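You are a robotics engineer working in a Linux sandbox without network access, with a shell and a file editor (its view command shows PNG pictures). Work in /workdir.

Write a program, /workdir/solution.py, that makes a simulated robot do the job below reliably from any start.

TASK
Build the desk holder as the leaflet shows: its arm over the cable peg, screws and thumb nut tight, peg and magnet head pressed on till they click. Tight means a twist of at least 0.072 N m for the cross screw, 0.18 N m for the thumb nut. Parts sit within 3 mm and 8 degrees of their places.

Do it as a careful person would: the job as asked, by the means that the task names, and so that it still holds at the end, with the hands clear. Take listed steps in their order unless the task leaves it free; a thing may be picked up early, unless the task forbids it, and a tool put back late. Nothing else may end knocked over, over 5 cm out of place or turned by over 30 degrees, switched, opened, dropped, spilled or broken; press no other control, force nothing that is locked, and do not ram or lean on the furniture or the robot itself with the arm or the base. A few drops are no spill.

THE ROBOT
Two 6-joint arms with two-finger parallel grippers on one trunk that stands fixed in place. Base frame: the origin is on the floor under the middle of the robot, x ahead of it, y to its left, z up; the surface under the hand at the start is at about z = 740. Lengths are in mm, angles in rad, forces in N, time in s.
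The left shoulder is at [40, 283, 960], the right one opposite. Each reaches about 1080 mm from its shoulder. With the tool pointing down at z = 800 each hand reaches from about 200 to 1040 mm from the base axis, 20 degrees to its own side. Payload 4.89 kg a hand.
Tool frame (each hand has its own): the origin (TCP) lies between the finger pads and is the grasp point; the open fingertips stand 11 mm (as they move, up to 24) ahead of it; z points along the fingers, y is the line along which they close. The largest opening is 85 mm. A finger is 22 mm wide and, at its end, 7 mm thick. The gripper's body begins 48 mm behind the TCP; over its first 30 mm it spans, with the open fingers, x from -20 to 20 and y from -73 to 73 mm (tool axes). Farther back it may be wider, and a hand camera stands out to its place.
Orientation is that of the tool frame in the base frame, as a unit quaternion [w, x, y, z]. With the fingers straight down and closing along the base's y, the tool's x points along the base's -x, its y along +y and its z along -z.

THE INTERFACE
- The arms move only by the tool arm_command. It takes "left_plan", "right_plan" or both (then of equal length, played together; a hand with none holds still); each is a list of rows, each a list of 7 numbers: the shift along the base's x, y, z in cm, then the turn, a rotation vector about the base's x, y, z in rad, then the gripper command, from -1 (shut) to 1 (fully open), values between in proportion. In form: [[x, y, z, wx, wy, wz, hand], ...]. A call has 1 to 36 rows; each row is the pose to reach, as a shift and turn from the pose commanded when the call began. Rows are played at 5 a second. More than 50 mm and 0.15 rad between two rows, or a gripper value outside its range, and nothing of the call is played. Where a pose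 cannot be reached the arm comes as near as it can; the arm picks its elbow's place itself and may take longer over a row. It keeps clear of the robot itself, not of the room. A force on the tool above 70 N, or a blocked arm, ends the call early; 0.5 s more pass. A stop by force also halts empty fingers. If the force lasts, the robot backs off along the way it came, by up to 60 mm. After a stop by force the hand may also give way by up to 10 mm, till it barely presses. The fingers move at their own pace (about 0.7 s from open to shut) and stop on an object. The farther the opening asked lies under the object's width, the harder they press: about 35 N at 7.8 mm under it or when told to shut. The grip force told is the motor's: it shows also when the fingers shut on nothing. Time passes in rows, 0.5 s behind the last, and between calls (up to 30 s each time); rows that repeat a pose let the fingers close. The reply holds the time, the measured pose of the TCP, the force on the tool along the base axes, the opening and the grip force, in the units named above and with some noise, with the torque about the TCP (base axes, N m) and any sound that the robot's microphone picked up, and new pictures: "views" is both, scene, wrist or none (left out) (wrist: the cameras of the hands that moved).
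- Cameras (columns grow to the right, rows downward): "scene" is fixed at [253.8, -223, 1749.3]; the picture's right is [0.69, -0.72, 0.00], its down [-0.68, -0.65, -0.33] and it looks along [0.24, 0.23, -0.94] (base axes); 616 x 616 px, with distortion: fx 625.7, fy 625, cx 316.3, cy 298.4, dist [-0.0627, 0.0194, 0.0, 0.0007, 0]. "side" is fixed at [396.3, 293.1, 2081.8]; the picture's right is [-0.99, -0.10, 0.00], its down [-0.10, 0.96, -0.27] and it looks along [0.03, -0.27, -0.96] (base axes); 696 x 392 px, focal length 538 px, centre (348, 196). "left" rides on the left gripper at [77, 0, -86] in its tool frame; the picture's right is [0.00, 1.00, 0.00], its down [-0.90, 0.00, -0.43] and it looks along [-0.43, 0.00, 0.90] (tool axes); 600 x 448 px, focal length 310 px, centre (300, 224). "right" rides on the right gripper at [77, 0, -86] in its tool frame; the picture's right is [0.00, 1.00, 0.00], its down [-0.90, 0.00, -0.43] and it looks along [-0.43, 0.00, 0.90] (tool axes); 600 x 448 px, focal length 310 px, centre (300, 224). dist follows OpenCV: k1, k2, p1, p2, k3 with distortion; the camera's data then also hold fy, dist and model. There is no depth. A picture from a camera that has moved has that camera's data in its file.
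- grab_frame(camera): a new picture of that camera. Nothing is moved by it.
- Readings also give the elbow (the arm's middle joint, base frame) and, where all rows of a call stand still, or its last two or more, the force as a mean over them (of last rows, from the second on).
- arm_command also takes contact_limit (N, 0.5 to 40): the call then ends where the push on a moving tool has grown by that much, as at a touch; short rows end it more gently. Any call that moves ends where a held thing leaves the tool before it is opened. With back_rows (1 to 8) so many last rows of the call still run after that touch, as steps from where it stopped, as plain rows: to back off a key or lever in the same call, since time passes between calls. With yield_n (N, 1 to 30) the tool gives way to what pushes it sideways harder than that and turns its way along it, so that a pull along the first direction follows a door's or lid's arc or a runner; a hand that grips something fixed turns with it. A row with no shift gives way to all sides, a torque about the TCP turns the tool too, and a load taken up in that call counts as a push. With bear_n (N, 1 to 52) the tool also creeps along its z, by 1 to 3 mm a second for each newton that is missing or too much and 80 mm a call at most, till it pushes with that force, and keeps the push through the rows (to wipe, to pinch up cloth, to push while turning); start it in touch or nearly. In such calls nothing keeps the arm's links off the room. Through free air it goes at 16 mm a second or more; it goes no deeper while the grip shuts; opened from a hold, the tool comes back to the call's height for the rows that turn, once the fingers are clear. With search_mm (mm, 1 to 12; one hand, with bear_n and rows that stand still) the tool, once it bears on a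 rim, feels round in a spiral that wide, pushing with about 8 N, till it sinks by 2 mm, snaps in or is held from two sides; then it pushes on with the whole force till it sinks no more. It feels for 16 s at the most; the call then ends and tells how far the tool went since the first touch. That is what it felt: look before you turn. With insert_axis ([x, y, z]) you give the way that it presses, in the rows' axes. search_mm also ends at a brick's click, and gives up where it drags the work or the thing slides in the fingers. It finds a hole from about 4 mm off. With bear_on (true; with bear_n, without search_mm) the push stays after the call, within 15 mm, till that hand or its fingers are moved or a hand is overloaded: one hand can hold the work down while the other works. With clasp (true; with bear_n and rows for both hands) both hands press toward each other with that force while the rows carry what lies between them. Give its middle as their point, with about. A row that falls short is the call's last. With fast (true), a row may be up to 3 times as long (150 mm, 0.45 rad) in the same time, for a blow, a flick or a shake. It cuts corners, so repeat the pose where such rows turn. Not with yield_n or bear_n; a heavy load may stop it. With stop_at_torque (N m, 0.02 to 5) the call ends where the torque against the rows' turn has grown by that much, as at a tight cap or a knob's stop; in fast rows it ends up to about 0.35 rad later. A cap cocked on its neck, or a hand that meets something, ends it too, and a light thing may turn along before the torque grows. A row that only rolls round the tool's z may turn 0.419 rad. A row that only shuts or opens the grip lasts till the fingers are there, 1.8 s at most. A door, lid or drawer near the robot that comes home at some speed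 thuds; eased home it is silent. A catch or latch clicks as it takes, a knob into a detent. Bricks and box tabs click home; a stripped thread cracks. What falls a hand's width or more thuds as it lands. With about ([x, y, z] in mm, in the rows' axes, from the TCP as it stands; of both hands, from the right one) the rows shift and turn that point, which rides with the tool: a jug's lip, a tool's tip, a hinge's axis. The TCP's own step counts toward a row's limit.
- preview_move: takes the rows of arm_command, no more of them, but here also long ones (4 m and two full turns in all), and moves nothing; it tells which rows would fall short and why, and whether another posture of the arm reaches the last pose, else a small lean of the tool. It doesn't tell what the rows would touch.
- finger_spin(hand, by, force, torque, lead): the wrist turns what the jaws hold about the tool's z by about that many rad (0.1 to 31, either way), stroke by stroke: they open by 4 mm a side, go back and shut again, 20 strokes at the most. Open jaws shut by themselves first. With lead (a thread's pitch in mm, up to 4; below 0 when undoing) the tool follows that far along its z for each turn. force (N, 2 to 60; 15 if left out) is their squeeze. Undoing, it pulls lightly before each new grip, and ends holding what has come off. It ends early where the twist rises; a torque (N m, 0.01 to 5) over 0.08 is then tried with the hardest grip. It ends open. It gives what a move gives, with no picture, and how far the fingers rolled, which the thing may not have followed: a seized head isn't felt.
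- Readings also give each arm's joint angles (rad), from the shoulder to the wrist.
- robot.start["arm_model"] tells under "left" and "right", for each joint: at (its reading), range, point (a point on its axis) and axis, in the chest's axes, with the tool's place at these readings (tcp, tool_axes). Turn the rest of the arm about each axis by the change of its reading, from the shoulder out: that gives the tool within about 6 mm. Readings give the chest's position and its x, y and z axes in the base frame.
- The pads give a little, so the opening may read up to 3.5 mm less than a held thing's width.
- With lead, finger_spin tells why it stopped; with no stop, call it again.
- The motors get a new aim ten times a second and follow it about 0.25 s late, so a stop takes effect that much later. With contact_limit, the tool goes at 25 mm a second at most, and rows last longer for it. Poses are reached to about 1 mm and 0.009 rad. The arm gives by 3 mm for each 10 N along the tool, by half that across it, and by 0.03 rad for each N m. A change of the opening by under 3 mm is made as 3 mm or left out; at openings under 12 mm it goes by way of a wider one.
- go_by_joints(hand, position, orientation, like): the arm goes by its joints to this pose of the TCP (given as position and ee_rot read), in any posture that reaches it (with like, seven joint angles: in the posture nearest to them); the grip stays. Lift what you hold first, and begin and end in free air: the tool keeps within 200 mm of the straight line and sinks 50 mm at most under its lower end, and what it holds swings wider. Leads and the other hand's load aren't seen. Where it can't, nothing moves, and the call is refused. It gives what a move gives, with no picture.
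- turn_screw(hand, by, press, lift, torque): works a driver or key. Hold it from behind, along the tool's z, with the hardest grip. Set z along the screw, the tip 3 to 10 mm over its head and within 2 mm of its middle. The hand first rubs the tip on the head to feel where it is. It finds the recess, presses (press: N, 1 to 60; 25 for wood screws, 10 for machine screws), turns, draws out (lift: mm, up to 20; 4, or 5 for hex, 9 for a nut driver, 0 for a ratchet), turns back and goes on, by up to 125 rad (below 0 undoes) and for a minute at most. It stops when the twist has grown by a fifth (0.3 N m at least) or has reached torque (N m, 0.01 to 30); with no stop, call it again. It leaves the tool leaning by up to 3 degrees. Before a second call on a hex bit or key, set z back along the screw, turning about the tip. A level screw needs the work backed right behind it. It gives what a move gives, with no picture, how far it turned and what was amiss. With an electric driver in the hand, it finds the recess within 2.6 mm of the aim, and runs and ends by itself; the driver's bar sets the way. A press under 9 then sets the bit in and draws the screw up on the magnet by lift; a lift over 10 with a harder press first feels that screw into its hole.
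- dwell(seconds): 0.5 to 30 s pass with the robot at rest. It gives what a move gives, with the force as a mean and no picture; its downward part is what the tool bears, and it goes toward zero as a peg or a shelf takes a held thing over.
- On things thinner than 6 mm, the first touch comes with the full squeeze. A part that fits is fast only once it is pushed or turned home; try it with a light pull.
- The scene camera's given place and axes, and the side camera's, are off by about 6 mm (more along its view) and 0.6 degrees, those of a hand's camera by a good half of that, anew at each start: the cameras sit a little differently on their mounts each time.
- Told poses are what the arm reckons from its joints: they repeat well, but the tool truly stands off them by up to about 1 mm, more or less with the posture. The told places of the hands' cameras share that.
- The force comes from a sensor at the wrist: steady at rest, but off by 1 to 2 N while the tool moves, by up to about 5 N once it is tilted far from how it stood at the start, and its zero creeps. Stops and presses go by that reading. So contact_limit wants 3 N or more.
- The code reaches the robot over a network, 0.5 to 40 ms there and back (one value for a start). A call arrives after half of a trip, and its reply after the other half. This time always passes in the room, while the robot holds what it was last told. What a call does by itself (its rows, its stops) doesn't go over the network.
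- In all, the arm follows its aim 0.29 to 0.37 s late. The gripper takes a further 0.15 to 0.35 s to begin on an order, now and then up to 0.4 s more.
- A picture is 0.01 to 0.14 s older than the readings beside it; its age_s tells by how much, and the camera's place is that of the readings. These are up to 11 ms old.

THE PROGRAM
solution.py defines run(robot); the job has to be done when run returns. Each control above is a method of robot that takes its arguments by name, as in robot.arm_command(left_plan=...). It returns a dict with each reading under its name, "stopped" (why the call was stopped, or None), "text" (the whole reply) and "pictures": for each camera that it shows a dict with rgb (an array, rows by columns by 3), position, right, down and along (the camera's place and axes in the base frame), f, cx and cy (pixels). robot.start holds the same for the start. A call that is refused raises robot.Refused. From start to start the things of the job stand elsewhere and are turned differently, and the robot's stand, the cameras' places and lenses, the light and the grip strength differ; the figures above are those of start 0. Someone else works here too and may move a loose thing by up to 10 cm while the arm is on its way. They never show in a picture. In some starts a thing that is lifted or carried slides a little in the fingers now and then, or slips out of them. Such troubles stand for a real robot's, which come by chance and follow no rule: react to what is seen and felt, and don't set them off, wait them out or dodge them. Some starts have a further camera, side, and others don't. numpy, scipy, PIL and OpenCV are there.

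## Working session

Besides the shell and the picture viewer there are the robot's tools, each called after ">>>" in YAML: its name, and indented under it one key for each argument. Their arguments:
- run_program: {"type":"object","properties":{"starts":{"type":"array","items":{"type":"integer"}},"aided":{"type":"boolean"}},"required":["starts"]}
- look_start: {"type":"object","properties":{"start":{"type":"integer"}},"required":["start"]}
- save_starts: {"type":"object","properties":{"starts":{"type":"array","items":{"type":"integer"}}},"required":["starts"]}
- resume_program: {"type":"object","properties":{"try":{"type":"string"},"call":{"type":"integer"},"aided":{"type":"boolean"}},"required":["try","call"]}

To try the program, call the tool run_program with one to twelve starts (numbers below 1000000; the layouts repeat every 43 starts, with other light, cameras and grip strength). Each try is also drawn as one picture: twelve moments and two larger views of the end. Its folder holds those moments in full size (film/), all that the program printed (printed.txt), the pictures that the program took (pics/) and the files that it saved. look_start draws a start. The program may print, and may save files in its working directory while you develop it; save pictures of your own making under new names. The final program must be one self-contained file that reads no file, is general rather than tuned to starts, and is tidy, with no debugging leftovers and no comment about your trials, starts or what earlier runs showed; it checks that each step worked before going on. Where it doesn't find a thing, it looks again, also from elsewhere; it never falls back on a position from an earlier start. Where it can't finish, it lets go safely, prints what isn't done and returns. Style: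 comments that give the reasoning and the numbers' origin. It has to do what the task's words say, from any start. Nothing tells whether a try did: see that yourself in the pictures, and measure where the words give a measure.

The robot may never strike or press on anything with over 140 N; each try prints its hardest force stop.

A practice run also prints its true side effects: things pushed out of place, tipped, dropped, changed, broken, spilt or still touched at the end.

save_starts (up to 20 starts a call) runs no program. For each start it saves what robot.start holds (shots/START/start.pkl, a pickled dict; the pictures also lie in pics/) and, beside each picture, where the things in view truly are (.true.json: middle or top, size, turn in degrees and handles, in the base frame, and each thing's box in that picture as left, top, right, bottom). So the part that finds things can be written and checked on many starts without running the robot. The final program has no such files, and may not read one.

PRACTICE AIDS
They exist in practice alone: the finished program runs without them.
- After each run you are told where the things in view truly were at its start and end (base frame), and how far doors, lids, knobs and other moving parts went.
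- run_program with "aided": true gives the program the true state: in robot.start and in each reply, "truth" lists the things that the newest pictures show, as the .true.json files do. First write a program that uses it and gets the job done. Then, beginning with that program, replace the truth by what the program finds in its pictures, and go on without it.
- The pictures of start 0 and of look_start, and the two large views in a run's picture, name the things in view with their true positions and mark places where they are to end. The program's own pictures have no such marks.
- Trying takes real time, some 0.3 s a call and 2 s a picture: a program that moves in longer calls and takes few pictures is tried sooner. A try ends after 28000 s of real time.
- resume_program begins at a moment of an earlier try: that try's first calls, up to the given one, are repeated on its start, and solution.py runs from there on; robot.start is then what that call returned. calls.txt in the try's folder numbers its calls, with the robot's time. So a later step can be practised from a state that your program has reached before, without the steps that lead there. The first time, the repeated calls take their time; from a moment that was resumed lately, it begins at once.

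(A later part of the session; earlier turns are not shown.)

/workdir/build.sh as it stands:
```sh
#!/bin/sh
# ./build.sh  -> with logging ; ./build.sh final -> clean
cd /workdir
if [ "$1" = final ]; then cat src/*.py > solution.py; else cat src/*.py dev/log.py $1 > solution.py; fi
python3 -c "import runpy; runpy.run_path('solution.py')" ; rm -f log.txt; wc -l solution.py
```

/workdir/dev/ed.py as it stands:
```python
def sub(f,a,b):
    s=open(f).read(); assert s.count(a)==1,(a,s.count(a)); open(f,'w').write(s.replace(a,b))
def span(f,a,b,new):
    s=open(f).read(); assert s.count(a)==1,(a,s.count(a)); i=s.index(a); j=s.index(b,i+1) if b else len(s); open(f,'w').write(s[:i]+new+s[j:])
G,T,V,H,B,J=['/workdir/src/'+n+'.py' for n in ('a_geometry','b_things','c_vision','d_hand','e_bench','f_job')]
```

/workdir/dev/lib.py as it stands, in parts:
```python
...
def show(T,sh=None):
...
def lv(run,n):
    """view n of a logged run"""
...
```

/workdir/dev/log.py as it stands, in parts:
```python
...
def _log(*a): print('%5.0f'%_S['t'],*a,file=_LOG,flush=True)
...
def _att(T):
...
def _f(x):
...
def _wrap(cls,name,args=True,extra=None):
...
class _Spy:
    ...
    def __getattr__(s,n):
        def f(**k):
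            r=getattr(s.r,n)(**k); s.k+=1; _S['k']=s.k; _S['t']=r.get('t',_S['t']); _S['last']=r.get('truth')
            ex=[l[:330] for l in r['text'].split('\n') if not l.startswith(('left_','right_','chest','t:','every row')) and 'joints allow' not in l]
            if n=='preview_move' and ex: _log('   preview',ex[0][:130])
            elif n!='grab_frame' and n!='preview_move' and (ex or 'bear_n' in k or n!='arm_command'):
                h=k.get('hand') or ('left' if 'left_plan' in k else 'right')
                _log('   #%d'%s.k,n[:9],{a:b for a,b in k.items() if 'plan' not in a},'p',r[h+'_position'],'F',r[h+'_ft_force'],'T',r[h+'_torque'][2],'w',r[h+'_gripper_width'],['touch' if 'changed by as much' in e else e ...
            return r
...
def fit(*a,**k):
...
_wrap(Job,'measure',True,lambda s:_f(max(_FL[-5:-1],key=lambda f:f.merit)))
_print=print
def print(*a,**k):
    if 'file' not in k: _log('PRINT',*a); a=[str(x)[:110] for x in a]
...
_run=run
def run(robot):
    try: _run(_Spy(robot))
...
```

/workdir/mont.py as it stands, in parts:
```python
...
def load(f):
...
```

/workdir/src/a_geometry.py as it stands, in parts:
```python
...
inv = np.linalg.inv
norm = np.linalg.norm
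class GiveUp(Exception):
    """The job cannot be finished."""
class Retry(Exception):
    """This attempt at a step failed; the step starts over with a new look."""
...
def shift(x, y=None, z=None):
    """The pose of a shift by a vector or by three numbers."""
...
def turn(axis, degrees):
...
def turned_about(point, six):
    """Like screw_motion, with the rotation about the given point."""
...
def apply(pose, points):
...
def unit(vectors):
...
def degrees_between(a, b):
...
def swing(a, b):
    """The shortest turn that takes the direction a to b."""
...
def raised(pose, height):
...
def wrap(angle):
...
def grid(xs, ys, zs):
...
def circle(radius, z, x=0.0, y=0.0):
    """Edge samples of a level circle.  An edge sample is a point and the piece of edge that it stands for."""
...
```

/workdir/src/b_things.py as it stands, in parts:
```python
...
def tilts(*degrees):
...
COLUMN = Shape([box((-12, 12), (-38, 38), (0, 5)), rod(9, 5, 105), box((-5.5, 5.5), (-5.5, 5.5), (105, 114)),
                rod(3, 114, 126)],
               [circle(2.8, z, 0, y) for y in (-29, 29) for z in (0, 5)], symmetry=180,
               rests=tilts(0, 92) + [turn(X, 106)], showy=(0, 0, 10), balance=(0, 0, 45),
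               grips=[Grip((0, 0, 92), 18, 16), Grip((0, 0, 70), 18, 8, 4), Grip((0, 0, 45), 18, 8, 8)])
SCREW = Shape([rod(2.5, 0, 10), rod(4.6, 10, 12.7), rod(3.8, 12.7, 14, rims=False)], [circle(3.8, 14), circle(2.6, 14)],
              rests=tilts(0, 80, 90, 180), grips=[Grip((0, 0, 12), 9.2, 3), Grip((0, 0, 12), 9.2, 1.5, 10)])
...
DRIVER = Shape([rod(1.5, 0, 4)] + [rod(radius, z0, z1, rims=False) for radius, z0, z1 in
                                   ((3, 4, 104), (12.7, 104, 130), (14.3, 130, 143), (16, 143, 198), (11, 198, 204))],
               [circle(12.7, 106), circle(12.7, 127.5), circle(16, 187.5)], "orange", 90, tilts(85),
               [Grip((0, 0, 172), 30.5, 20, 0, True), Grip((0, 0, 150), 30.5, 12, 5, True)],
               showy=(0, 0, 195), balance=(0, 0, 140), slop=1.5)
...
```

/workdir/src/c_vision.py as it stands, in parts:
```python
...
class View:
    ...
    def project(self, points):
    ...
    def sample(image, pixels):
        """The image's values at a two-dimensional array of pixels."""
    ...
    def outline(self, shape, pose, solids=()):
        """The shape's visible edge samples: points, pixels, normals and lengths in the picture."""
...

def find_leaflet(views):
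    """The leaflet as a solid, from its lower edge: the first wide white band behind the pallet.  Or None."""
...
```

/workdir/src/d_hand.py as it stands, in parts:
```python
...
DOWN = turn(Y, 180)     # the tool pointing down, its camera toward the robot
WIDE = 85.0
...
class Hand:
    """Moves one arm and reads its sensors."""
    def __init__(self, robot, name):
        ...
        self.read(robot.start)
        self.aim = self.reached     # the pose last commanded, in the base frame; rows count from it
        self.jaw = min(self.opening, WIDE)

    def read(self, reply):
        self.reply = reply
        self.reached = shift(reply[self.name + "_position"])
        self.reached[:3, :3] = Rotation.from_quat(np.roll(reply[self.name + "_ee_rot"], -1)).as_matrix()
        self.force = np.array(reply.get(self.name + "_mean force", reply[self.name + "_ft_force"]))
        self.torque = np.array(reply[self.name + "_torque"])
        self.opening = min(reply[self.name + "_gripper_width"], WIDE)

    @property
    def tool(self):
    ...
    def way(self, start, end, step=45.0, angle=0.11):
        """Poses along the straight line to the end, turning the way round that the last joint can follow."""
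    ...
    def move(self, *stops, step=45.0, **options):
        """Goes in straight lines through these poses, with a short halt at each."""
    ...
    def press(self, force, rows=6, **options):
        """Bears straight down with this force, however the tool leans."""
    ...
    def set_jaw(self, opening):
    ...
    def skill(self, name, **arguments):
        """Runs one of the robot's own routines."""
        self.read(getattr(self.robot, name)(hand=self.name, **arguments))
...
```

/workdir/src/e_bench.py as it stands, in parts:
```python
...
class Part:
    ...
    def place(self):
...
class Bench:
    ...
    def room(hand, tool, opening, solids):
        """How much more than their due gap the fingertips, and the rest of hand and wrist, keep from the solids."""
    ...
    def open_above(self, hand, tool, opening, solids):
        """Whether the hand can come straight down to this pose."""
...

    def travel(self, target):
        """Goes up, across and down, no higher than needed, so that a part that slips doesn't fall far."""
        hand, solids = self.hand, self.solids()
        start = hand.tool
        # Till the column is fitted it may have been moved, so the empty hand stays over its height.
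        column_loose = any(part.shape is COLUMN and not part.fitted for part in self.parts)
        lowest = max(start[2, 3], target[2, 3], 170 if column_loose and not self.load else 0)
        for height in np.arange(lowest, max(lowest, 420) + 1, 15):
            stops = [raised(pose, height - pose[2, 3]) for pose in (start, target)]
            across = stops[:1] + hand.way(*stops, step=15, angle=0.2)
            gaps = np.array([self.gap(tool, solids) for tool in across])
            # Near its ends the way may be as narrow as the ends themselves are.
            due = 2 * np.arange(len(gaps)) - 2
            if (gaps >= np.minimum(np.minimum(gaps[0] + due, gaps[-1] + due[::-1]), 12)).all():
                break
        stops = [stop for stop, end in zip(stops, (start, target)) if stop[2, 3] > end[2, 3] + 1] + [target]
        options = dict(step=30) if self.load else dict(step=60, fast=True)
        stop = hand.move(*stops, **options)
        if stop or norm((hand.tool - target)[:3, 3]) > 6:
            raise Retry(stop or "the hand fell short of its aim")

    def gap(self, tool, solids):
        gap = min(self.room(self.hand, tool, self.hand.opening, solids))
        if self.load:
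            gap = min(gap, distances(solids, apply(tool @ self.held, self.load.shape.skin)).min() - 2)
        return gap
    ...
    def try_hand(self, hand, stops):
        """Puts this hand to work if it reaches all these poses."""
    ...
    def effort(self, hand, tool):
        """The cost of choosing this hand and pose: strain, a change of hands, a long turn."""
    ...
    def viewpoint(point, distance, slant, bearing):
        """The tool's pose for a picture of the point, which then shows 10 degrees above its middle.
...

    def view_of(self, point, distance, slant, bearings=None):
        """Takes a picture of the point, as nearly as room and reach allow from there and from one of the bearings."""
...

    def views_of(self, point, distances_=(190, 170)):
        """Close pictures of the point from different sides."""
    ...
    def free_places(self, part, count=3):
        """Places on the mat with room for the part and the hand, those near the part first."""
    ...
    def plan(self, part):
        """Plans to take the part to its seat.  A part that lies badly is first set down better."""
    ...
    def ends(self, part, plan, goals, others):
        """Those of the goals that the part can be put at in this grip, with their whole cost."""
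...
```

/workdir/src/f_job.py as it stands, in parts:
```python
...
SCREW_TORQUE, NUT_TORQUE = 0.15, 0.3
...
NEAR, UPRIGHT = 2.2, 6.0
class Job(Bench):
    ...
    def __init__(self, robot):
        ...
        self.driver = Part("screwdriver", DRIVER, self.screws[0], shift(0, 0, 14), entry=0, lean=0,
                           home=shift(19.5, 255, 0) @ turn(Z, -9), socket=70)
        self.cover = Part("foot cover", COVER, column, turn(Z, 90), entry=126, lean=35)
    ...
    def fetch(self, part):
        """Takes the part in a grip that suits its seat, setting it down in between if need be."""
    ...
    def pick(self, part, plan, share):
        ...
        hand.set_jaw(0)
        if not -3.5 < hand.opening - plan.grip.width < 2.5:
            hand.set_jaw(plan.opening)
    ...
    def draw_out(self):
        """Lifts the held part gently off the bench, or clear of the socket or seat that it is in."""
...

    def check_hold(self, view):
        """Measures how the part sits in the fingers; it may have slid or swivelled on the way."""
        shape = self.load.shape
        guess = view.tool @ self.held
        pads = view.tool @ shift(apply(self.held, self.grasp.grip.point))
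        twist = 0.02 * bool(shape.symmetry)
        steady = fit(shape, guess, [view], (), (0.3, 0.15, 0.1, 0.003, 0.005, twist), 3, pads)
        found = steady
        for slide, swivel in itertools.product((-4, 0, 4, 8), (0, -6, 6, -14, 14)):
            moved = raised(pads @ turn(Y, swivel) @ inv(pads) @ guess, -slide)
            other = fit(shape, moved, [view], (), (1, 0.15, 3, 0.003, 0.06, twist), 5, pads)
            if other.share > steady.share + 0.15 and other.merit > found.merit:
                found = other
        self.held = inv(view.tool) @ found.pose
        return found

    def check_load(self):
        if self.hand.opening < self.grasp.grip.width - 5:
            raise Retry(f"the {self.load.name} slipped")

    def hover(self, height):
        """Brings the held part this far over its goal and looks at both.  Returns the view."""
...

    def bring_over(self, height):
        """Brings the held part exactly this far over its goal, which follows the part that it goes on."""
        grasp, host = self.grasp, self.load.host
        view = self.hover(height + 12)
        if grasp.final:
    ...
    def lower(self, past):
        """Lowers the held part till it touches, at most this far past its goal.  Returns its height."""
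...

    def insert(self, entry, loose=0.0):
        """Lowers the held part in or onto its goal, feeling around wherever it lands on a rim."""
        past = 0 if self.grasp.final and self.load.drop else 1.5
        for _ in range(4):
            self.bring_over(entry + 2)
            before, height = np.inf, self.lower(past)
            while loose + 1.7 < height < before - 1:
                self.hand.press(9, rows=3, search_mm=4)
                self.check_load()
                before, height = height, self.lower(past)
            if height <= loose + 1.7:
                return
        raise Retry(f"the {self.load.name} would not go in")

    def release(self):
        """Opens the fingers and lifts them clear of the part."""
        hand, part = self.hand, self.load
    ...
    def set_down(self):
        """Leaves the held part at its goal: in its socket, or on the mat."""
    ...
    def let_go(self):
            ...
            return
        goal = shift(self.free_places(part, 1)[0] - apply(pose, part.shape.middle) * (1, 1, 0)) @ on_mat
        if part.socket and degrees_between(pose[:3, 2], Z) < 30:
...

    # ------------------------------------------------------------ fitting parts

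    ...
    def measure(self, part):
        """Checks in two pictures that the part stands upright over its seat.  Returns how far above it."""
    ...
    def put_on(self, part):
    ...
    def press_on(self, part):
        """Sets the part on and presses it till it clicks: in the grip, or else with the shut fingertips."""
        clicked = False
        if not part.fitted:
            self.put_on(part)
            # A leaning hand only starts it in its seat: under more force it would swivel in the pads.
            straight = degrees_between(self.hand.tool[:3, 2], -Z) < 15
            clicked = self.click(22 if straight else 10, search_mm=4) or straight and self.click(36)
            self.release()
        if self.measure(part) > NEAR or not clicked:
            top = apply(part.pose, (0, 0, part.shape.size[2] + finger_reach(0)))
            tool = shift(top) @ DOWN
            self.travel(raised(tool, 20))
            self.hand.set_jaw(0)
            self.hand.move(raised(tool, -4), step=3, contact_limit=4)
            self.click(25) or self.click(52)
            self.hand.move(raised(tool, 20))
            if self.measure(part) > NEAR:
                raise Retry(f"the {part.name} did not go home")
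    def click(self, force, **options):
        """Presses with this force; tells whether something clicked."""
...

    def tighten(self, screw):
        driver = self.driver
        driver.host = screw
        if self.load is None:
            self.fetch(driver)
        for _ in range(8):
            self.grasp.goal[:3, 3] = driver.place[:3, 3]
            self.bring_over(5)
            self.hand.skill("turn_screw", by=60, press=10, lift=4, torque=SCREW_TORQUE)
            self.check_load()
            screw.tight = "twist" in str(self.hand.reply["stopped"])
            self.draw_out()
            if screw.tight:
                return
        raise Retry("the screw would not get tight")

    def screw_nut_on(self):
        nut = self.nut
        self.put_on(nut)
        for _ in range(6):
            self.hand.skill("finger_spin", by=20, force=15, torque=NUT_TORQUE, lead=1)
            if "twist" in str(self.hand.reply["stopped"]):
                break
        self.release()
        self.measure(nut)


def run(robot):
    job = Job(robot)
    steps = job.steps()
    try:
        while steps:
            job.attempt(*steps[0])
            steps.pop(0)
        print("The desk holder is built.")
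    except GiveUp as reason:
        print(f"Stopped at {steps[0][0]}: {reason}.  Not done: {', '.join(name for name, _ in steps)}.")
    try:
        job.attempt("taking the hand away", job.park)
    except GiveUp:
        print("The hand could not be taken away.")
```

```bash
cd /workdir
python3 - <<'E'
exec(open('/workdir/dev/ed.py').read())
sub(T,'[circle(12.7, 106), circle(12.7, 127.5), circle(16, 187.5)], "orange", 90, tilts(85),','[circle(12.7, 108), circle(12.7, 127.5), circle(16, 187.5)], "orange", 180, tilts(85),')
sub(J," @ turn(Z, -9), socket=70",", socket=70")
sub(J,"if not -3.5 < hand.opening - plan.grip.width < 2.5:","if not -3.5 < hand.opening - plan.grip.width < 2.5 + 2 * shape.slop:")
span(B,"    def travel(self, target):","    def gap(self",'''    def travel(self, target):
        """Goes up, across and down, no higher than needed, so that a part that slips doesn't fall far."""
        hand, solids = self.hand, self.solids()
        start = hand.tool
        if self.gap(target, solids) < -1:
            raise Retry("there is no room for the hand")
        lowest = min(start[2, 3], target[2, 3]) + min(norm((target - start)[:2, 3]), 25)
        # Till the column is fitted it may have been moved, so the empty hand stays over its height.
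        if not self.load and any(part.shape is COLUMN and not part.fitted for part in self.parts):
            lowest = max(lowest, 170)
        for height in np.arange(lowest, max(lowest, 420) + 1, 15):
            stops = [raised(pose, max(height - pose[2, 3], 0)) for pose in (start, target)]
            across = stops[:1] + hand.way(*stops, step=15, angle=0.2)
            gaps = np.array([self.gap(tool, solids) for tool in across])
            # Near its ends the way may be as narrow as the ends themselves are.
            due = 2 * np.arange(len(gaps)) - 2
            if (gaps >= np.clip(np.minimum(gaps[0] + due, gaps[-1] + due[::-1]), -1, 12)).all():
                break
        stops = [stop for stop, end in zip(stops, (start, target)) if stop[2, 3] > end[2, 3] + 1] + [target]
        options = dict(step=25) if self.load else dict(step=55, fast=True)
        stop = hand.move(*stops, **options)
        if stop or norm((hand.tool - target)[:3, 3]) > 6:
            raise Retry(stop or "the hand fell short of its aim")

''')
span(B,"    def view_of(self","    def views_of",'''    def go_to_one_of(self, choices, opening, spare):
        """Takes a hand to the cheapest of these (cost, pose) that it has reach and this much spare room for."""
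        solids = self.solids()
        ranked = [(cost + self.effort(hand, tool), hand, tool) for hand in self.hands for cost, tool in choices]
        for cost, hand, tool in sorted(ranked, key=lambda choice: choice[0]):
            if (cost < np.inf and min(self.room(hand, tool, opening, solids)) > spare
                    and self.open_above(hand, tool, opening, solids) and self.try_hand(hand, [tool])):
                hand.jaw = opening
                self.travel(tool)
                if abs(hand.opening - opening) > 2:
                    hand.set_jaw(opening)
                return tool
        raise Retry("there is no room for the hand")

    def view_of(self, point, distance, slant, bearings=None):
        """Takes a picture of the point, as nearly as room and reach allow from there and from one of the bearings."""
        choices = []
        for bearing, farther, steeper in itertools.product(range(-180, 180, 30), (0, 50, 110, 200), (0, 18)):
            aside = min(abs(wrap(np.radians(bearing - wanted))) for wanted in bearings) if bearings else 0
            choices.append((12 * aside + farther / 8 + steeper / 3,
                            self.viewpoint(point, distance + farther, slant - steeper, bearing)))
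        self.go_to_one_of(choices, WIDE, 15)
        return self.look()

''')
sub(V,'''def find_leaflet(views):''','''def find_tip(view, tip):
    """How far along the tool's x the driver's tip truly is from this point, or None if it doesn't show.

    The shaft mirrors what lies behind it, only darker, so the tip is where a dark stripe ends.
    """
    step, run = 0.25, 16
    offsets = np.arange(-14, 14, step)
    points = tip + grid(offsets, (-6.5, -5.5, -0.7, 0, 0.7, 5.5, 6.5), [0]) @ view.tool[:3, :3].T
    light = np.log(view.sample(view.rgb, view.project(points).reshape(len(offsets), -1, 2)).mean(2) + 4)
    beside = np.minimum(light[:, :2].mean(1), light[:, 5:].mean(1))
    stripe = 1 - np.exp(light[:, 2:5].mean(1) - beside)
    rise = np.convolve(stripe, np.r_[np.ones(run), -np.ones(run)] / run, "valid")
    return offsets[rise.argmax() + run] if rise.max() > 0.1 else None


def find_leaflet(views):''')
span(J,"    def check_hold(self, view):","    def check_load",'''    def check_hold(self, view):
        """Measures how the part sits in the fingers; it may have slid or swivelled on the way."""
        shape = self.load.shape
        guess = view.tool @ self.held
        pads = view.tool @ shift(apply(self.held, self.grasp.grip.point))
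        points, pixels, _, _ = view.outline(shape, guess)
        twist = 0.02 * bool(shape.symmetry)
        play = 0.05 if shape in (SCREW, DRIVER) else 0.3        # their outlines tell less than the grip itself did
        found = steady = fit(shape, guess, [view], (), (play, 0.15, 0.05, 0.003, play / 60, twist), 3, pads)
        for x, z, swivel in itertools.product((0, -5, 5), (0, -5, 5, 10), (0, -7, 7, -15, 15)):
            moved = pads @ shift(x, 0, z) @ turn(Y, swivel) @ inv(pads) @ guess
            other = fit(shape, moved, [view], (), (2, 0.15, 2, 0.003, 0.05, twist), 6, pads)
            if other.share > steady.share + 0.1 and other.merit > found.merit:
                # A change that hardly shows in the picture is just a better match with its blur.
                drift = view.project(apply(other.pose @ inv(guess), points)) - pixels
                if norm(drift, axis=1).mean() > 2.5:
                    found = other
        self.held = inv(view.tool) @ found.pose
        return found

''')
span(J,"    def hover(self, height):","    def bring_over",'''    def hover(self, pose):
        """Brings the held part to this pose near its goal and looks at both.  Returns the view."""
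        for _ in range(3):
            self.travel(pose @ inv(self.held))
            self.check_load()
            before, view = self.held, self.look()
            self.check_hold(view)
            if norm((self.held - before)[:3, 3]) < 2.5:
                break
            tips, rest = self.room(self.hand, self.grasp.goal @ inv(self.held), self.grasp.opening, self.solids())
            if rest < -1 or tips < -1 and self.grasp.final:
                raise Retry(f"the {self.load.name} has shifted too far in the fingers")
        return view

''')
sub(J,"view = self.hover(height + 12)","view = self.hover(raised(grasp.goal, height + 12))")
span(J,"    def insert(self, entry","    def release(self)",'''    def insert(self, entry, loose=0.0):
        """Lowers the held part in or onto its goal, feeling around wherever it lands on a rim."""
        past = 0 if self.grasp.final and self.load.drop else 1.5
        for tries in range(4):
            self.bring_over(entry + 2)
            before, height, felt = np.inf, self.lower(past), None
            while loose + 1.7 < height < before - 1:
                felt = self.hand.press(9, rows=3, search_mm=4)
                self.check_load()
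                before, height = height, self.lower(past)
            # A part that is caught from all sides but seems high may have slid down unseen; a look will tell.
            if height <= loose + (6 if tries and "two sides" in str(felt) else 1.7):
                return
        raise Retry(f"the {self.load.name} would not go in")

''')
span(J,"        goal = shift(self.free_places(part, 1)","    # ------------------------------------------------------------ fitting",'''        on_mat = shift(-apply(pose, part.shape.middle) * (1, 1, 0)) @ on_mat
        places = [shift(place) for place in self.free_places(part)]
        if part.socket and degrees_between(pose[:3, 2], Z) < 30:
            places, on_mat = [part.home], swing(pose[:3, 2], Z) @ shift(-pose[:3, 3]) @ pose
        solids = self.solids()

        def cost(goal):
            tool = goal @ inv(self.held)
            return self.effort(hand, tool) - 5 * min(self.room(hand, tool, self.grasp.opening, solids)[1], 8)

        self.grasp.goal = min((place @ turn(Z, spin) @ on_mat for place in places for spin in range(0, 360, 30)), key=cost)
        self.grasp.final = False
        self.draw_out()
        self.set_down()

''')
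sub(J,'''            tool = shift(top) @ DOWN
            self.travel(raised(tool, 20))
            self.hand.set_jaw(0)
            self.hand.move(raised(tool, -4), step=3, contact_limit=4)
            self.click(25) or self.click(52)
            self.hand.move(raised(tool, 20))
''','''            over = self.go_to_one_of([(0, shift(top + 20 * Z) @ spin @ DOWN) for spin in part.shape.spins], 0, 12)
            self.hand.move(raised(over, -24), step=3, contact_limit=4)
            part.tight = self.click(25) or self.click(52) or part.tight
            self.hand.move(over)
''')
sub(J,'''        clicked = False
        if not part.fitted:
''','''        if not part.fitted and not part.tight:
''')
sub(J,"            clicked = self.click(22 if","            part.tight = self.click(22 if")
sub(J,"if self.measure(part) > NEAR or not clicked:","if self.measure(part) > NEAR or not part.tight:")
span(J,"    def tighten(self, screw):","def run(robot)",'''    def tighten(self, screw):
        self.driver.host = screw
        if self.load is None:
            self.fetch(self.driver)
        hand, stop = self.hand, True
        for _ in range(10):
            if stop:
                self.aim_driver()
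            else:
                hand.move(raised(hand.tool, 3))
            unloaded = hand.feel()
            stop = hand.skill("turn_screw", by=60, press=10, lift=4, torque=SCREW_TORQUE)
            self.check_load()
            screw.tight = "twist" in str(stop)
            if stop:
                self.free_bit(unloaded)
            if screw.tight:
                return
        raise Retry("the screw would not get tight")

    def aim_driver(self):
        """Finds the driver's tip against a plain part of the base, then brings it 5 mm over the screw."""
        goal = self.grasp.goal
        goal[:3, 3] = self.driver.place[:3, 3]
        slant = apply(goal @ inv(self.held), self.hand.camera.told_mount[:3, 3]) - goal[:3, 3]
        backdrop = apply(self.base.pose, (-5, 20 * np.sign(goal[1, 3]), 9))
        view = self.hover(shift(backdrop + slant * 32 / slant[2] - goal[:3, 3]) @ goal)
        tip, pads = self.held[:3, 3], apply(self.held, self.grasp.grip.point)
        offset = find_tip(view, apply(view.tool, tip)) or 0
        self.held = shift(pads) @ swing(unit(tip - pads), unit(tip + offset * X - pads)) @ shift(-pads) @ self.held
        if abs(self.held[0, 3]) > 4.5:
            raise Retry("the screwdriver has swivelled in the fingers")
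        self.bring_over(5)

    def free_bit(self, unloaded):
        """Draws the bit out by feel.  Under the last twist it is wedged and would lift the base from its nest."""
        hand, lifted = self.hand, 0
        for _ in range(30):
            push, twist = hand.feel() - unloaded
            tip = (hand.tool @ self.held)[:3, 3]
            rise = -2 if push < -1.5 else 0 if abs(twist) > 0.035 else 2
            back = np.clip(-twist / 3, -0.04, 0.04)
            hand.move(turned_about(tip, (0, 0, rise, 0, 0, back)) @ inv(hand.camera.pallet) @ hand.aim)
            lifted += rise
            if lifted >= 10:
                return self.draw_out()
        raise GiveUp("the screwdriver is stuck in the screw")

    def screw_nut_on(self):
        nut = self.nut
        self.put_on(nut)
        for _ in range(6):
            if "twist" in str(self.hand.skill("finger_spin", by=20, force=15, torque=NUT_TORQUE, lead=1)):
                break
        self.release()
        self.measure(nut)


''')
sub(H,'''        """Runs one of the robot's own routines."""''','''        """Runs one of the robot's own routines; returns why it stopped, or None."""''')
sub(H,'''        self.aim = self.reached

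    def look''','''        self.aim = self.reached
        return self.reply["stopped"]

    def feel(self):
        """The upward force on the resting tool and the torque about the vertical, as means."""
        readings = []
        for _ in range(3):
            self.read(self.robot.dwell(seconds=0.5))
            readings.append((self.force[2], self.torque[2]))
        return np.mean(readings, axis=0)

    def look''')
L='/workdir/dev/log.py'
sub(L,"_print=print\n","""_ft=find_tip
def find_tip(v,t):
    r=_ft(v,t); _log('find_tip',_f(v),r,'held',_S['job'].held[:3,3]); return r
_wrap(Hand,'feel',0,lambda s:s.tool[:3,3])
_sk=Hand.skill
def _sk2(self,name,**k):
    r=_sk(self,name,**k); j=_S['job']
    if name=='turn_screw': _log('   screw in tool',apply(inv(self.tool),j.driver.place[:3,3]),_att(self.tool))
    return r
Hand.skill=_sk2
_print=print
""")
sub(L,"elif n!='grab_frame' and n!='preview_move' and","elif n not in('grab_frame','preview_move','dwell') and")
sub(L,"{a:b for a,b in k.items() if 'plan' not in a}","{a:b for a,b in k.items() if 'plan' not in a and n=='arm_command'}")
E
./build.sh; cat > /tmp/t.py <<'E'
exec(open('dev/lib.py').read())
for r,ns in (('runs/016_start22',range(50,59)),('runs/016_start10',range(41,49))):
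  print([(lambda v:(n,find_tip(v,apply(v.tool,(0,v.d['held'][1,3],176)))))(lv(r,n)) for n in ns])
E
python3 /tmp/t.py | sed 's/np.float64//g'
```

```text
1727 solution.py
[(50, (-4.5)), (51, (-5.75)), (52, (-6.0)), (53, (-4.0)), (54, (-5.5)), (55, (-4.5)), (56, (-2.5)), (57, (1.75)), (58, (1.75))]
[(41, (6.5)), (42, (-5.0)), (43, (-5.75)), (44, (-5.0)), (45, (-5.0)), (46, (-3.5)), (47, (-5.75)), (48, (2.5))]
```

```bash
cd /workdir && wc -l src/*.py && cat build.sh && cat lg
```

```text
  206 src/a_geometry.py
  131 src/b_things.py
  384 src/c_vision.py
  166 src/d_hand.py
  376 src/e_bench.py
  373 src/f_job.py
 1636 total
#!/bin/sh
# ./build.sh  -> with logging ; ./build.sh final -> clean
cd /workdir
if [ "$1" = final ]; then cat src/*.py > solution.py; else cat src/*.py dev/log.py $1 > solution.py; fi
python3 -c "import runpy; runpy.run_path('solution.py')" ; rm -f log.txt; wc -l solution.py
#!/bin/bash
# lg RUN START FROM [N] [WIDTH]
sed -n "/$3/,\$p" /workdir/runs/$1_start$2/log.txt | grep -v -E "home_in|lower|PRINT" | sed "s/arm_comma //; s/'contact_limit'/cl/; s/'insert_axis': \[0, 0, -1\]/ax/; s/ -> None//; s/stopped in row [0-9]* (\w* hand): //" | cut -c1-${5:-170} | head -${4:-40}
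```

```bash
cd /workdir && cat src/a_geometry.py src/b_things.py
```

```text
"""Builds the desk holder with the two arms, guided by the hand cameras and by touch.

Lengths are in mm.  Unless said otherwise, poses (4 x 4 matrices) are in the pallet's frame: origin in the
middle of the mat, x away from the robot, y to its left, z up.  The sizes of the parts, the pallet and the
gripper are those of the task's text or were measured in hand-camera pictures.
"""
import copy
import heapq
import itertools
from dataclasses import dataclass, field, replace
from functools import lru_cache

import cv2
import numpy as np
from scipy.optimize import least_squares
from scipy.spatial.transform import Rotation

X, Y, Z = np.eye(3)
inv = np.linalg.inv
norm = np.linalg.norm


class GiveUp(Exception):
    """The job cannot be finished."""


class Retry(Exception):
    """This attempt at a step failed; the step starts over with a new look."""


# ---------------------------------------------------------------- geometry

def shift(x, y=None, z=None):
    """The pose of a shift by a vector or by three numbers."""
    pose = np.eye(4)
    pose[:3, 3] = x if y is None else (x, y, z)
    return pose


def screw_motion(six):
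    """The pose of a shift (first three numbers) and a rotation vector (last three)."""
    pose = shift(six[:3])
    pose[:3, :3] = cv2.Rodrigues(np.array(six[3:], float))[0]
    return pose


def turn(axis, degrees):
    return screw_motion(np.r_[0, 0, 0, np.radians(degrees) * np.asarray(axis)])


def turned_about(point, six):
    """Like screw_motion, with the rotation about the given point."""
    return shift(point) @ screw_motion(six) @ shift(-point)


def rotation_vector(pose):
    return Rotation.from_matrix(pose[:3, :3]).as_rotvec()


def apply(pose, points):
    return np.asarray(points, float) @ pose[:3, :3].T + pose[:3, 3]


def unit(vectors):
    return vectors / np.maximum(norm(vectors, axis=-1, keepdims=True), 1e-9)


def degrees_between(a, b):
    return np.degrees(np.arccos(np.clip(a @ b, -1, 1)))


def swing(a, b):
    """The shortest turn that takes the direction a to b."""
    return turn(unit(np.cross(a, b)), degrees_between(a, b))


def raised(pose, height):
    return shift(0, 0, height) @ pose


def wrap(angle):
    return (angle + np.pi) % (2 * np.pi) - np.pi


def grid(xs, ys, zs):
    return np.stack(np.meshgrid(xs, ys, zs, indexing="ij"), -1).reshape(-1, 3).astype(float)


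def circle(radius, z, x=0.0, y=0.0):
    """Edge samples of a level circle.  An edge sample is a point and the piece of edge that it stands for."""
    count = int(np.clip(3 * radius, 12, 48))
    angles = np.arange(count) * 2 * np.pi / count
    out = np.c_[np.cos(angles), np.sin(angles), np.zeros(count)]
    return np.c_[radius * out + (x, y, z), np.cross(Z, out) * 2 * np.pi * radius / count]


def line(a, b):
    count = int(np.clip(norm(b - a) / 2.5, 2, 14))
    step = (b - a) / count
    return np.c_[a + np.outer(np.arange(count) + 0.5, step), np.tile(step, (count, 1))]


def rectangle(half_x, half_y, z, x=0.0):
    corners = np.array([(x + half_x * a, half_y * b, z) for a, b in ((1, 1), (-1, 1), (-1, -1), (1, -1))])
    return np.vstack([line(corners[i - 1], corners[i]) for i in range(4)])


class Solid:
    """A box, or a cylinder along its own z."""

    def __init__(self, is_round, middle, half):
        self.is_round, self.pose, self.half = is_round, shift(middle), np.array(half, float)
        a, b, c = self.half
        if is_round:
            self.rims = np.vstack([circle(a, -c), circle(a, c)])
        else:
            posts = [line(corner - c * Z, corner + c * Z) for corner in grid((-a, a), (-b, b), [0])]
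            self.rims = np.vstack([rectangle(a, b, -c), rectangle(a, b, c)] + posts)

    def at(self, pose):
        moved = copy.copy(self)
        moved.pose = pose @ self.pose
        return moved

    def local(self, points):
        return (points - self.pose[:3, 3]) @ self.pose[:3, :3]

    def entry(self, starts, ends, grow=0.0):
        """The share of the way from starts to ends at which each line enters the solid; inf if it misses."""
        start = self.local(np.atleast_2d(starts))
        way = self.local(ends) - start + 1e-9
        half = self.half + grow
        low, high = (-half - start) / way, (half - start) / way
        first, last = np.minimum(low, high).max(1), np.maximum(low, high).min(1)
        if self.is_round:
            a = (way[:, :2] ** 2).sum(1)
            b = (way[:, :2] * start[:, :2]).sum(1) / a
            square = b * b - ((start[:, :2] ** 2).sum(1) - half[0] ** 2) / a
            root = np.sqrt(np.maximum(square, 0))
            first, last = np.maximum(first, -b - root), np.minimum(last, -b + root)
        return np.where((first < last) & (last > 0), first, np.inf)

    def edges(self, eye):
        """Edge samples, with a cylinder's two outlines as seen from the eye."""
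        samples = [self.rims]
        radius, _, height = self.half
        x, y, _ = self.local(eye)
        if self.is_round and np.hypot(x, y) > radius:
            for side in (-1, 1):
                angle = np.arctan2(y, x) + side * np.arccos(radius / np.hypot(x, y))
                point = radius * np.array([np.cos(angle), np.sin(angle), 0])
                samples.append(line(point - height * Z, point + height * Z))
        samples = np.vstack(samples)
        return np.c_[apply(self.pose, samples[:, :3]), samples[:, 3:] @ self.pose[:3, :3].T]

    def skin(self, spacing):
        """Points all over the surface."""
        cube = grid(*[np.linspace(-1, 1, int(2 * h / spacing) + 2) for h in self.half])
        cube = cube[np.abs(cube).max(1) == 1]
        if self.is_round:
            cube[:, :2] = unit(cube[:, :2]) * np.abs(cube[:, :2]).max(1, keepdims=True)
        return apply(self.pose, cube * self.half)


def box(xs, ys, zs):
    ends = np.array([xs, ys, zs], float)
    return Solid(False, ends.mean(1), np.abs(ends[:, 1] - ends[:, 0]) / 2)


def rod(radius, z0, z1, x=0.0, y=0.0, rims=True):
    """An upright cylinder; without rims it is a stretch of a smooth body."""
    solid = Solid(True, (x, y, (z0 + z1) / 2), (radius, radius, (z1 - z0) / 2))
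    if not rims:
        solid.rims = solid.rims[:0]
    return solid


def distances(solids, points, far=30.0):
    """Each point's distance from the nearest solid, counted up to far; below zero inside one."""
    poses, halves, is_round = (np.array(column) for column in zip(*((s.pose, s.half, s.is_round) for s in solids)))

    def table(chosen, spots):
        local = poses[chosen, :3, :3].transpose(0, 2, 1) @ (spots.T - poses[chosen, :3, 3:])
        x, y, z = (np.abs(local) - halves[chosen, :, None]).transpose(1, 0, 2)
        radial = np.sqrt(local[:, 0] ** 2 + local[:, 1] ** 2) - halves[chosen, :1]
        x, y = np.where(is_round[chosen, None], radial, x), np.where(is_round[chosen, None], -np.inf, y)
        outside = np.sqrt(sum(np.maximum(beyond, 0) ** 2 for beyond in (x, y, z)))
        return outside + np.minimum(np.maximum(np.maximum(x, y), z), 0)

    middle = points.mean(0, keepdims=True)
    near = table(slice(None), middle)[:, 0] < norm(points - middle, axis=1).max() + far
    return table(near, points).min(0, initial=far)


def hidden(solids, points, eye, grow=0.0):
    """Which points lie behind a solid as seen from the eye."""
    behind = np.zeros(len(points), bool)
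    rays = unit(points - eye)
    for solid in solids:
        middle = solid.pose[:3, 3] - eye
        near = middle @ middle - (rays @ middle) ** 2 < ((solid.half + grow) ** 2).sum()
        if near.any():
            behind[near] |= solid.entry(eye, points[near], grow) < 1
    return behind


# ---------------------------------------------------------------- the parts, the bench and the gripper

class Shape:
    """A kind of part.  Its frame has the origin at its foot, on the axis along which it is put in, and z up."""

    def __init__(self, solids, marks=(), colour="light", symmetry=0, rests=(), grips=(), showy=None, balance=None,
                 slop=0.0):
        self.solids = solids
        self.marks = np.vstack([np.zeros((0, 6)), *marks])    # edges on its faces, such as holes
        self.colour = colour
        self.symmetry = symmetry        # it looks the same after so many degrees about z; 0: after any turn
        self.spins = [turn(Z, angle) for angle in range(0, 360, symmetry or 15)]
        self.rests = rests              # the ways it can lie, apart from a turn about the vertical
        self.grips = grips
        self.slop = slop                # how far its true outline may lie from that of the solids
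        low, high = np.percentile(np.vstack([s.skin(50) for s in solids]), (0, 100), axis=0)
        self.middle, self.size = (low + high) / 2, high - low
        self.showy = self.middle if showy is None else showy    # where its colour shows most
        self.balance = self.middle if balance is None else balance
        self.skin = np.vstack([s.skin(np.clip(self.size.max() / 8, 3, 7)) for s in solids])

    def at(self, pose):
        return [solid.at(pose) for solid in self.solids]

    def edges(self, pose, eye):
        """The edge samples that the part itself doesn't hide."""
        eye = apply(inv(pose), eye)
        samples = np.vstack([self.marks] + [solid.edges(eye) for solid in self.solids])
        samples = samples[~hidden(self.solids, samples[:, :3], eye, -0.15)]
        return apply(pose, samples[:, :3]), samples[:, 3:] @ pose[:3, :3].T


@dataclass
class Grip:
    """A place where a part can be gripped."""
    point: tuple        # between the pads, in the part's frame
    width: float
    past: float         # how far the fingertips reach past the point
    cost: float = 0.0   # 0 for the best place
    flat: bool = False  # the jaws must close along the part's y; otherwise along any diameter


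def tilts(*degrees):
    return [turn(Y, angle) for angle in degrees]


# Small round parts also come to rest leaning on the pallet's edge, at any angle.
ANY_TILT = tilts(*range(0, 181, 18))
ON_SIDES = [turn(X, 90), turn(X, -90)]

PEG = Shape([rod(4, 0, 7), rod(10, 7, 11), rod(6.3, 11, 15), rod(10, 15, 22.5), rod(8.5, 22.5, 24)],
            colour="orange", rests=ANY_TILT,
            grips=[Grip((0, 0, 15), 20, 7), Grip((0, 0, 18), 20, 1.5, 6), Grip((0, 0, 13.5), 20, 1.2, 12)])
COLUMN = Shape([box((-12, 12), (-38, 38), (0, 5)), rod(9, 5, 105), box((-5.5, 5.5), (-5.5, 5.5), (105, 114)),
                rod(3, 114, 126)],
               [circle(2.8, z, 0, y) for y in (-29, 29) for z in (0, 5)], symmetry=180,
               rests=tilts(0, 92) + [turn(X, 106)], showy=(0, 0, 10), balance=(0, 0, 45),
               grips=[Grip((0, 0, 92), 18, 16), Grip((0, 0, 70), 18, 8, 4), Grip((0, 0, 45), 18, 8, 8)])
SCREW = Shape([rod(2.5, 0, 10), rod(4.6, 10, 12.7), rod(3.8, 12.7, 14, rims=False)], [circle(3.8, 14), circle(2.6, 14)],
              rests=tilts(0, 80, 90, 180), grips=[Grip((0, 0, 12), 9.2, 3), Grip((0, 0, 12), 9.2, 1.5, 10)])
# The driver's handle is a rounded square of 31 by 34; it is gripped on its flats.
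DRIVER = Shape([rod(1.5, 0, 4)] + [rod(radius, z0, z1, rims=False) for radius, z0, z1 in
                                   ((3, 4, 104), (12.7, 104, 130), (14.3, 130, 143), (16, 143, 198), (11, 198, 204))],
               [circle(12.7, 108), circle(12.7, 127.5), circle(16, 187.5)], "orange", 180, tilts(85),
               [Grip((0, 0, 172), 30.5, 20, 0, True), Grip((0, 0, 150), 30.5, 12, 5, True)],
               showy=(0, 0, 195), balance=(0, 0, 140), slop=1.5)
COVER = Shape([box((-43.5, 43.5), (-17.5, 17.5), (0, 14))], [circle(9.5, 14), rectangle(41.5, 15.5, 0)], "blue", 180,
              rests=[turn(X, angle) for angle in (0, 18, 90, 162, 180)] + tilts(90),
              grips=[Grip((x, 0, 9), 35, 2.5, abs(x) / 5, True) for x in (0, -14, 14, -24, 24, -33, 33)])
ARM = Shape([box((-12, 12), (-12, 12), (0, 10)), box((-63, -12), (-10, 10), (0, 10)), rod(5, 10, 26, -53)],
            [rectangle(6, 6, 0), rectangle(6, 6, 10)], symmetry=360, rests=tilts(0, 194) + ON_SIDES,
            grips=[Grip((0, 0, 5), 24, 4, 0, True), Grip((-30, 0, 5), 20, 4, 12, True)])
WASHER = Shape([rod(11, 0, 4)], [circle(3.3, 0), circle(3.3, 4)], rests=tilts(0, 18, 36, 54, 72, 90),
               grips=[Grip((0, 0, 2), 22, 2.2), Grip((0, 0, 2), 22, 1.2, 8)])
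NUT = Shape([rod(8, 0, 4), rod(13.7, 4, 14)], [circle(3, 0), circle(3, 14)], "dark", rests=ANY_TILT,
            grips=[Grip((0, 0, 9), 27, 6), Grip((0, 0, 9), 27, 3, 6), Grip((0, 0, 10), 27, 1.5, 16)])
HEAD = Shape([rod(9, 0, 9), rod(27.7, 9.3, 16.5), rod(26.5, 16.5, 17.5, rims=False)],
             [circle(5, 0), circle(4.3, 17.5), circle(15.8, 17.5)], "dark", rests=ANY_TILT,
             grips=[Grip((0, 0, 13), 55.5, 7), Grip((0, 0, 13), 55.5, 3.5, 6)])

# The base, in its own frame, and the places of the parts on it.
BASE = Shape([box((-48, 48), (-50, 50), (8, 9))],
             [circle(4.35, 9, -28), circle(2.5, 9, 25, -29), circle(2.5, 9, 25, 29)], "dark", 360)
BASE_IN_NEST = shift(40, 0, 0)

TABLE_Z = -12.0
PALLET = box((-160, 160), (-310, 310), (TABLE_Z, 0))
FLOORS = [PALLET, box((-200, 600), (-390, 1500), (-60, TABLE_Z))]
FIXTURES = [box((-28, 108), (-70, 70), (0, 9)),                                     # the base's nest
            rod(12.5, 0, 7, -100, -60), rod(20.5, 0, 9, 70, -230),                  # two empty rings
            rod(7, 0, 8, -40, -130), box((40, 110), (-138, -122), (0, 8)),          # rests of washer and arm
            rod(4.5, 0, 22, -20, 120), rod(4.5, 0, 22, -20, 170),                   # the screws' tubes
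            rod(16, 0, 70, 19.5, 255)]                                              # the driver's holder
ROOM = [box((60, 340), (365, 570), (TABLE_Z, 125)),                                 # rack of boxes
        box((265, 600), (-340, 1500), (730, 1100))]                                 # shelf

# The white labels on the mat: x and y of the middle and the width along y.
LABELS = np.array([(-124.8, -59.1, 55.5), (-66.2, -217.1, 55.5), (-63.3, -128.05, 39), (19.65, -128.25, 22.7),
                   (24.55, -226.85, 67), (-128.65, 158.15, 60.5), (-43.8, 143.45, 38.8), (41.05, 148.2, 38.8)])
LABEL_HEIGHT, LABEL_Z = 10.5, 0.3
PRINT = [box((x - 5.3, x + 5.3), (y - w / 2, y + w / 2), (-1, 0)) for x, y, w in LABELS]
PRINT.append(box((129, 147), (141, 255), (-1, 0)))


# The leaflet, from the middle of its lower edge: a card that leans back.
LEAFLET = box((0, 15), (-215, 215), (0, 300)).at(turn(Y, 27))


def finger_reach(opening):
    """How far the fingertips stand ahead of the TCP: they swing on links of 57 mm."""
    return np.sqrt(57.15 ** 2 - (opening / 2 - 5.2) ** 2) - 32.3


def gripper(opening):
    """The gripper in the tool frame: its solids, each with the gap that it should keep from other things."""
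    half, tip = opening / 2, finger_reach(opening)
    pieces = [(box((-20, 20), (-60 - 0.3 * half, 60 + 0.3 * half), (-103, -48)), 3), (rod(39, -320, -103), 6),
              (box((30, 101), (-17, 17), (-128, -82)), 6), (box((-57, -30), (-20, 20), (-120, -82)), 6)]
    for side in (-1, 1):
        pieces.append((box((-11, 11), (side * half, side * (half + 7.5)), (tip - 38, tip)), 0.7))
        pieces.append((box((-19, 19), (side * (half - 2), side * (half + 32)), (-48, tip - 37)), 2))
    return pieces


@lru_cache
def gripper_skin(opening):
    """Points all over the gripper, and the gap that each should keep."""
    skins = [(solid.skin(3 + 1.6 * gap), gap) for solid, gap in gripper(opening)]
    return np.vstack([skin for skin, _ in skins]), np.concatenate([np.full(len(skin), gap) for skin, gap in skins])
```

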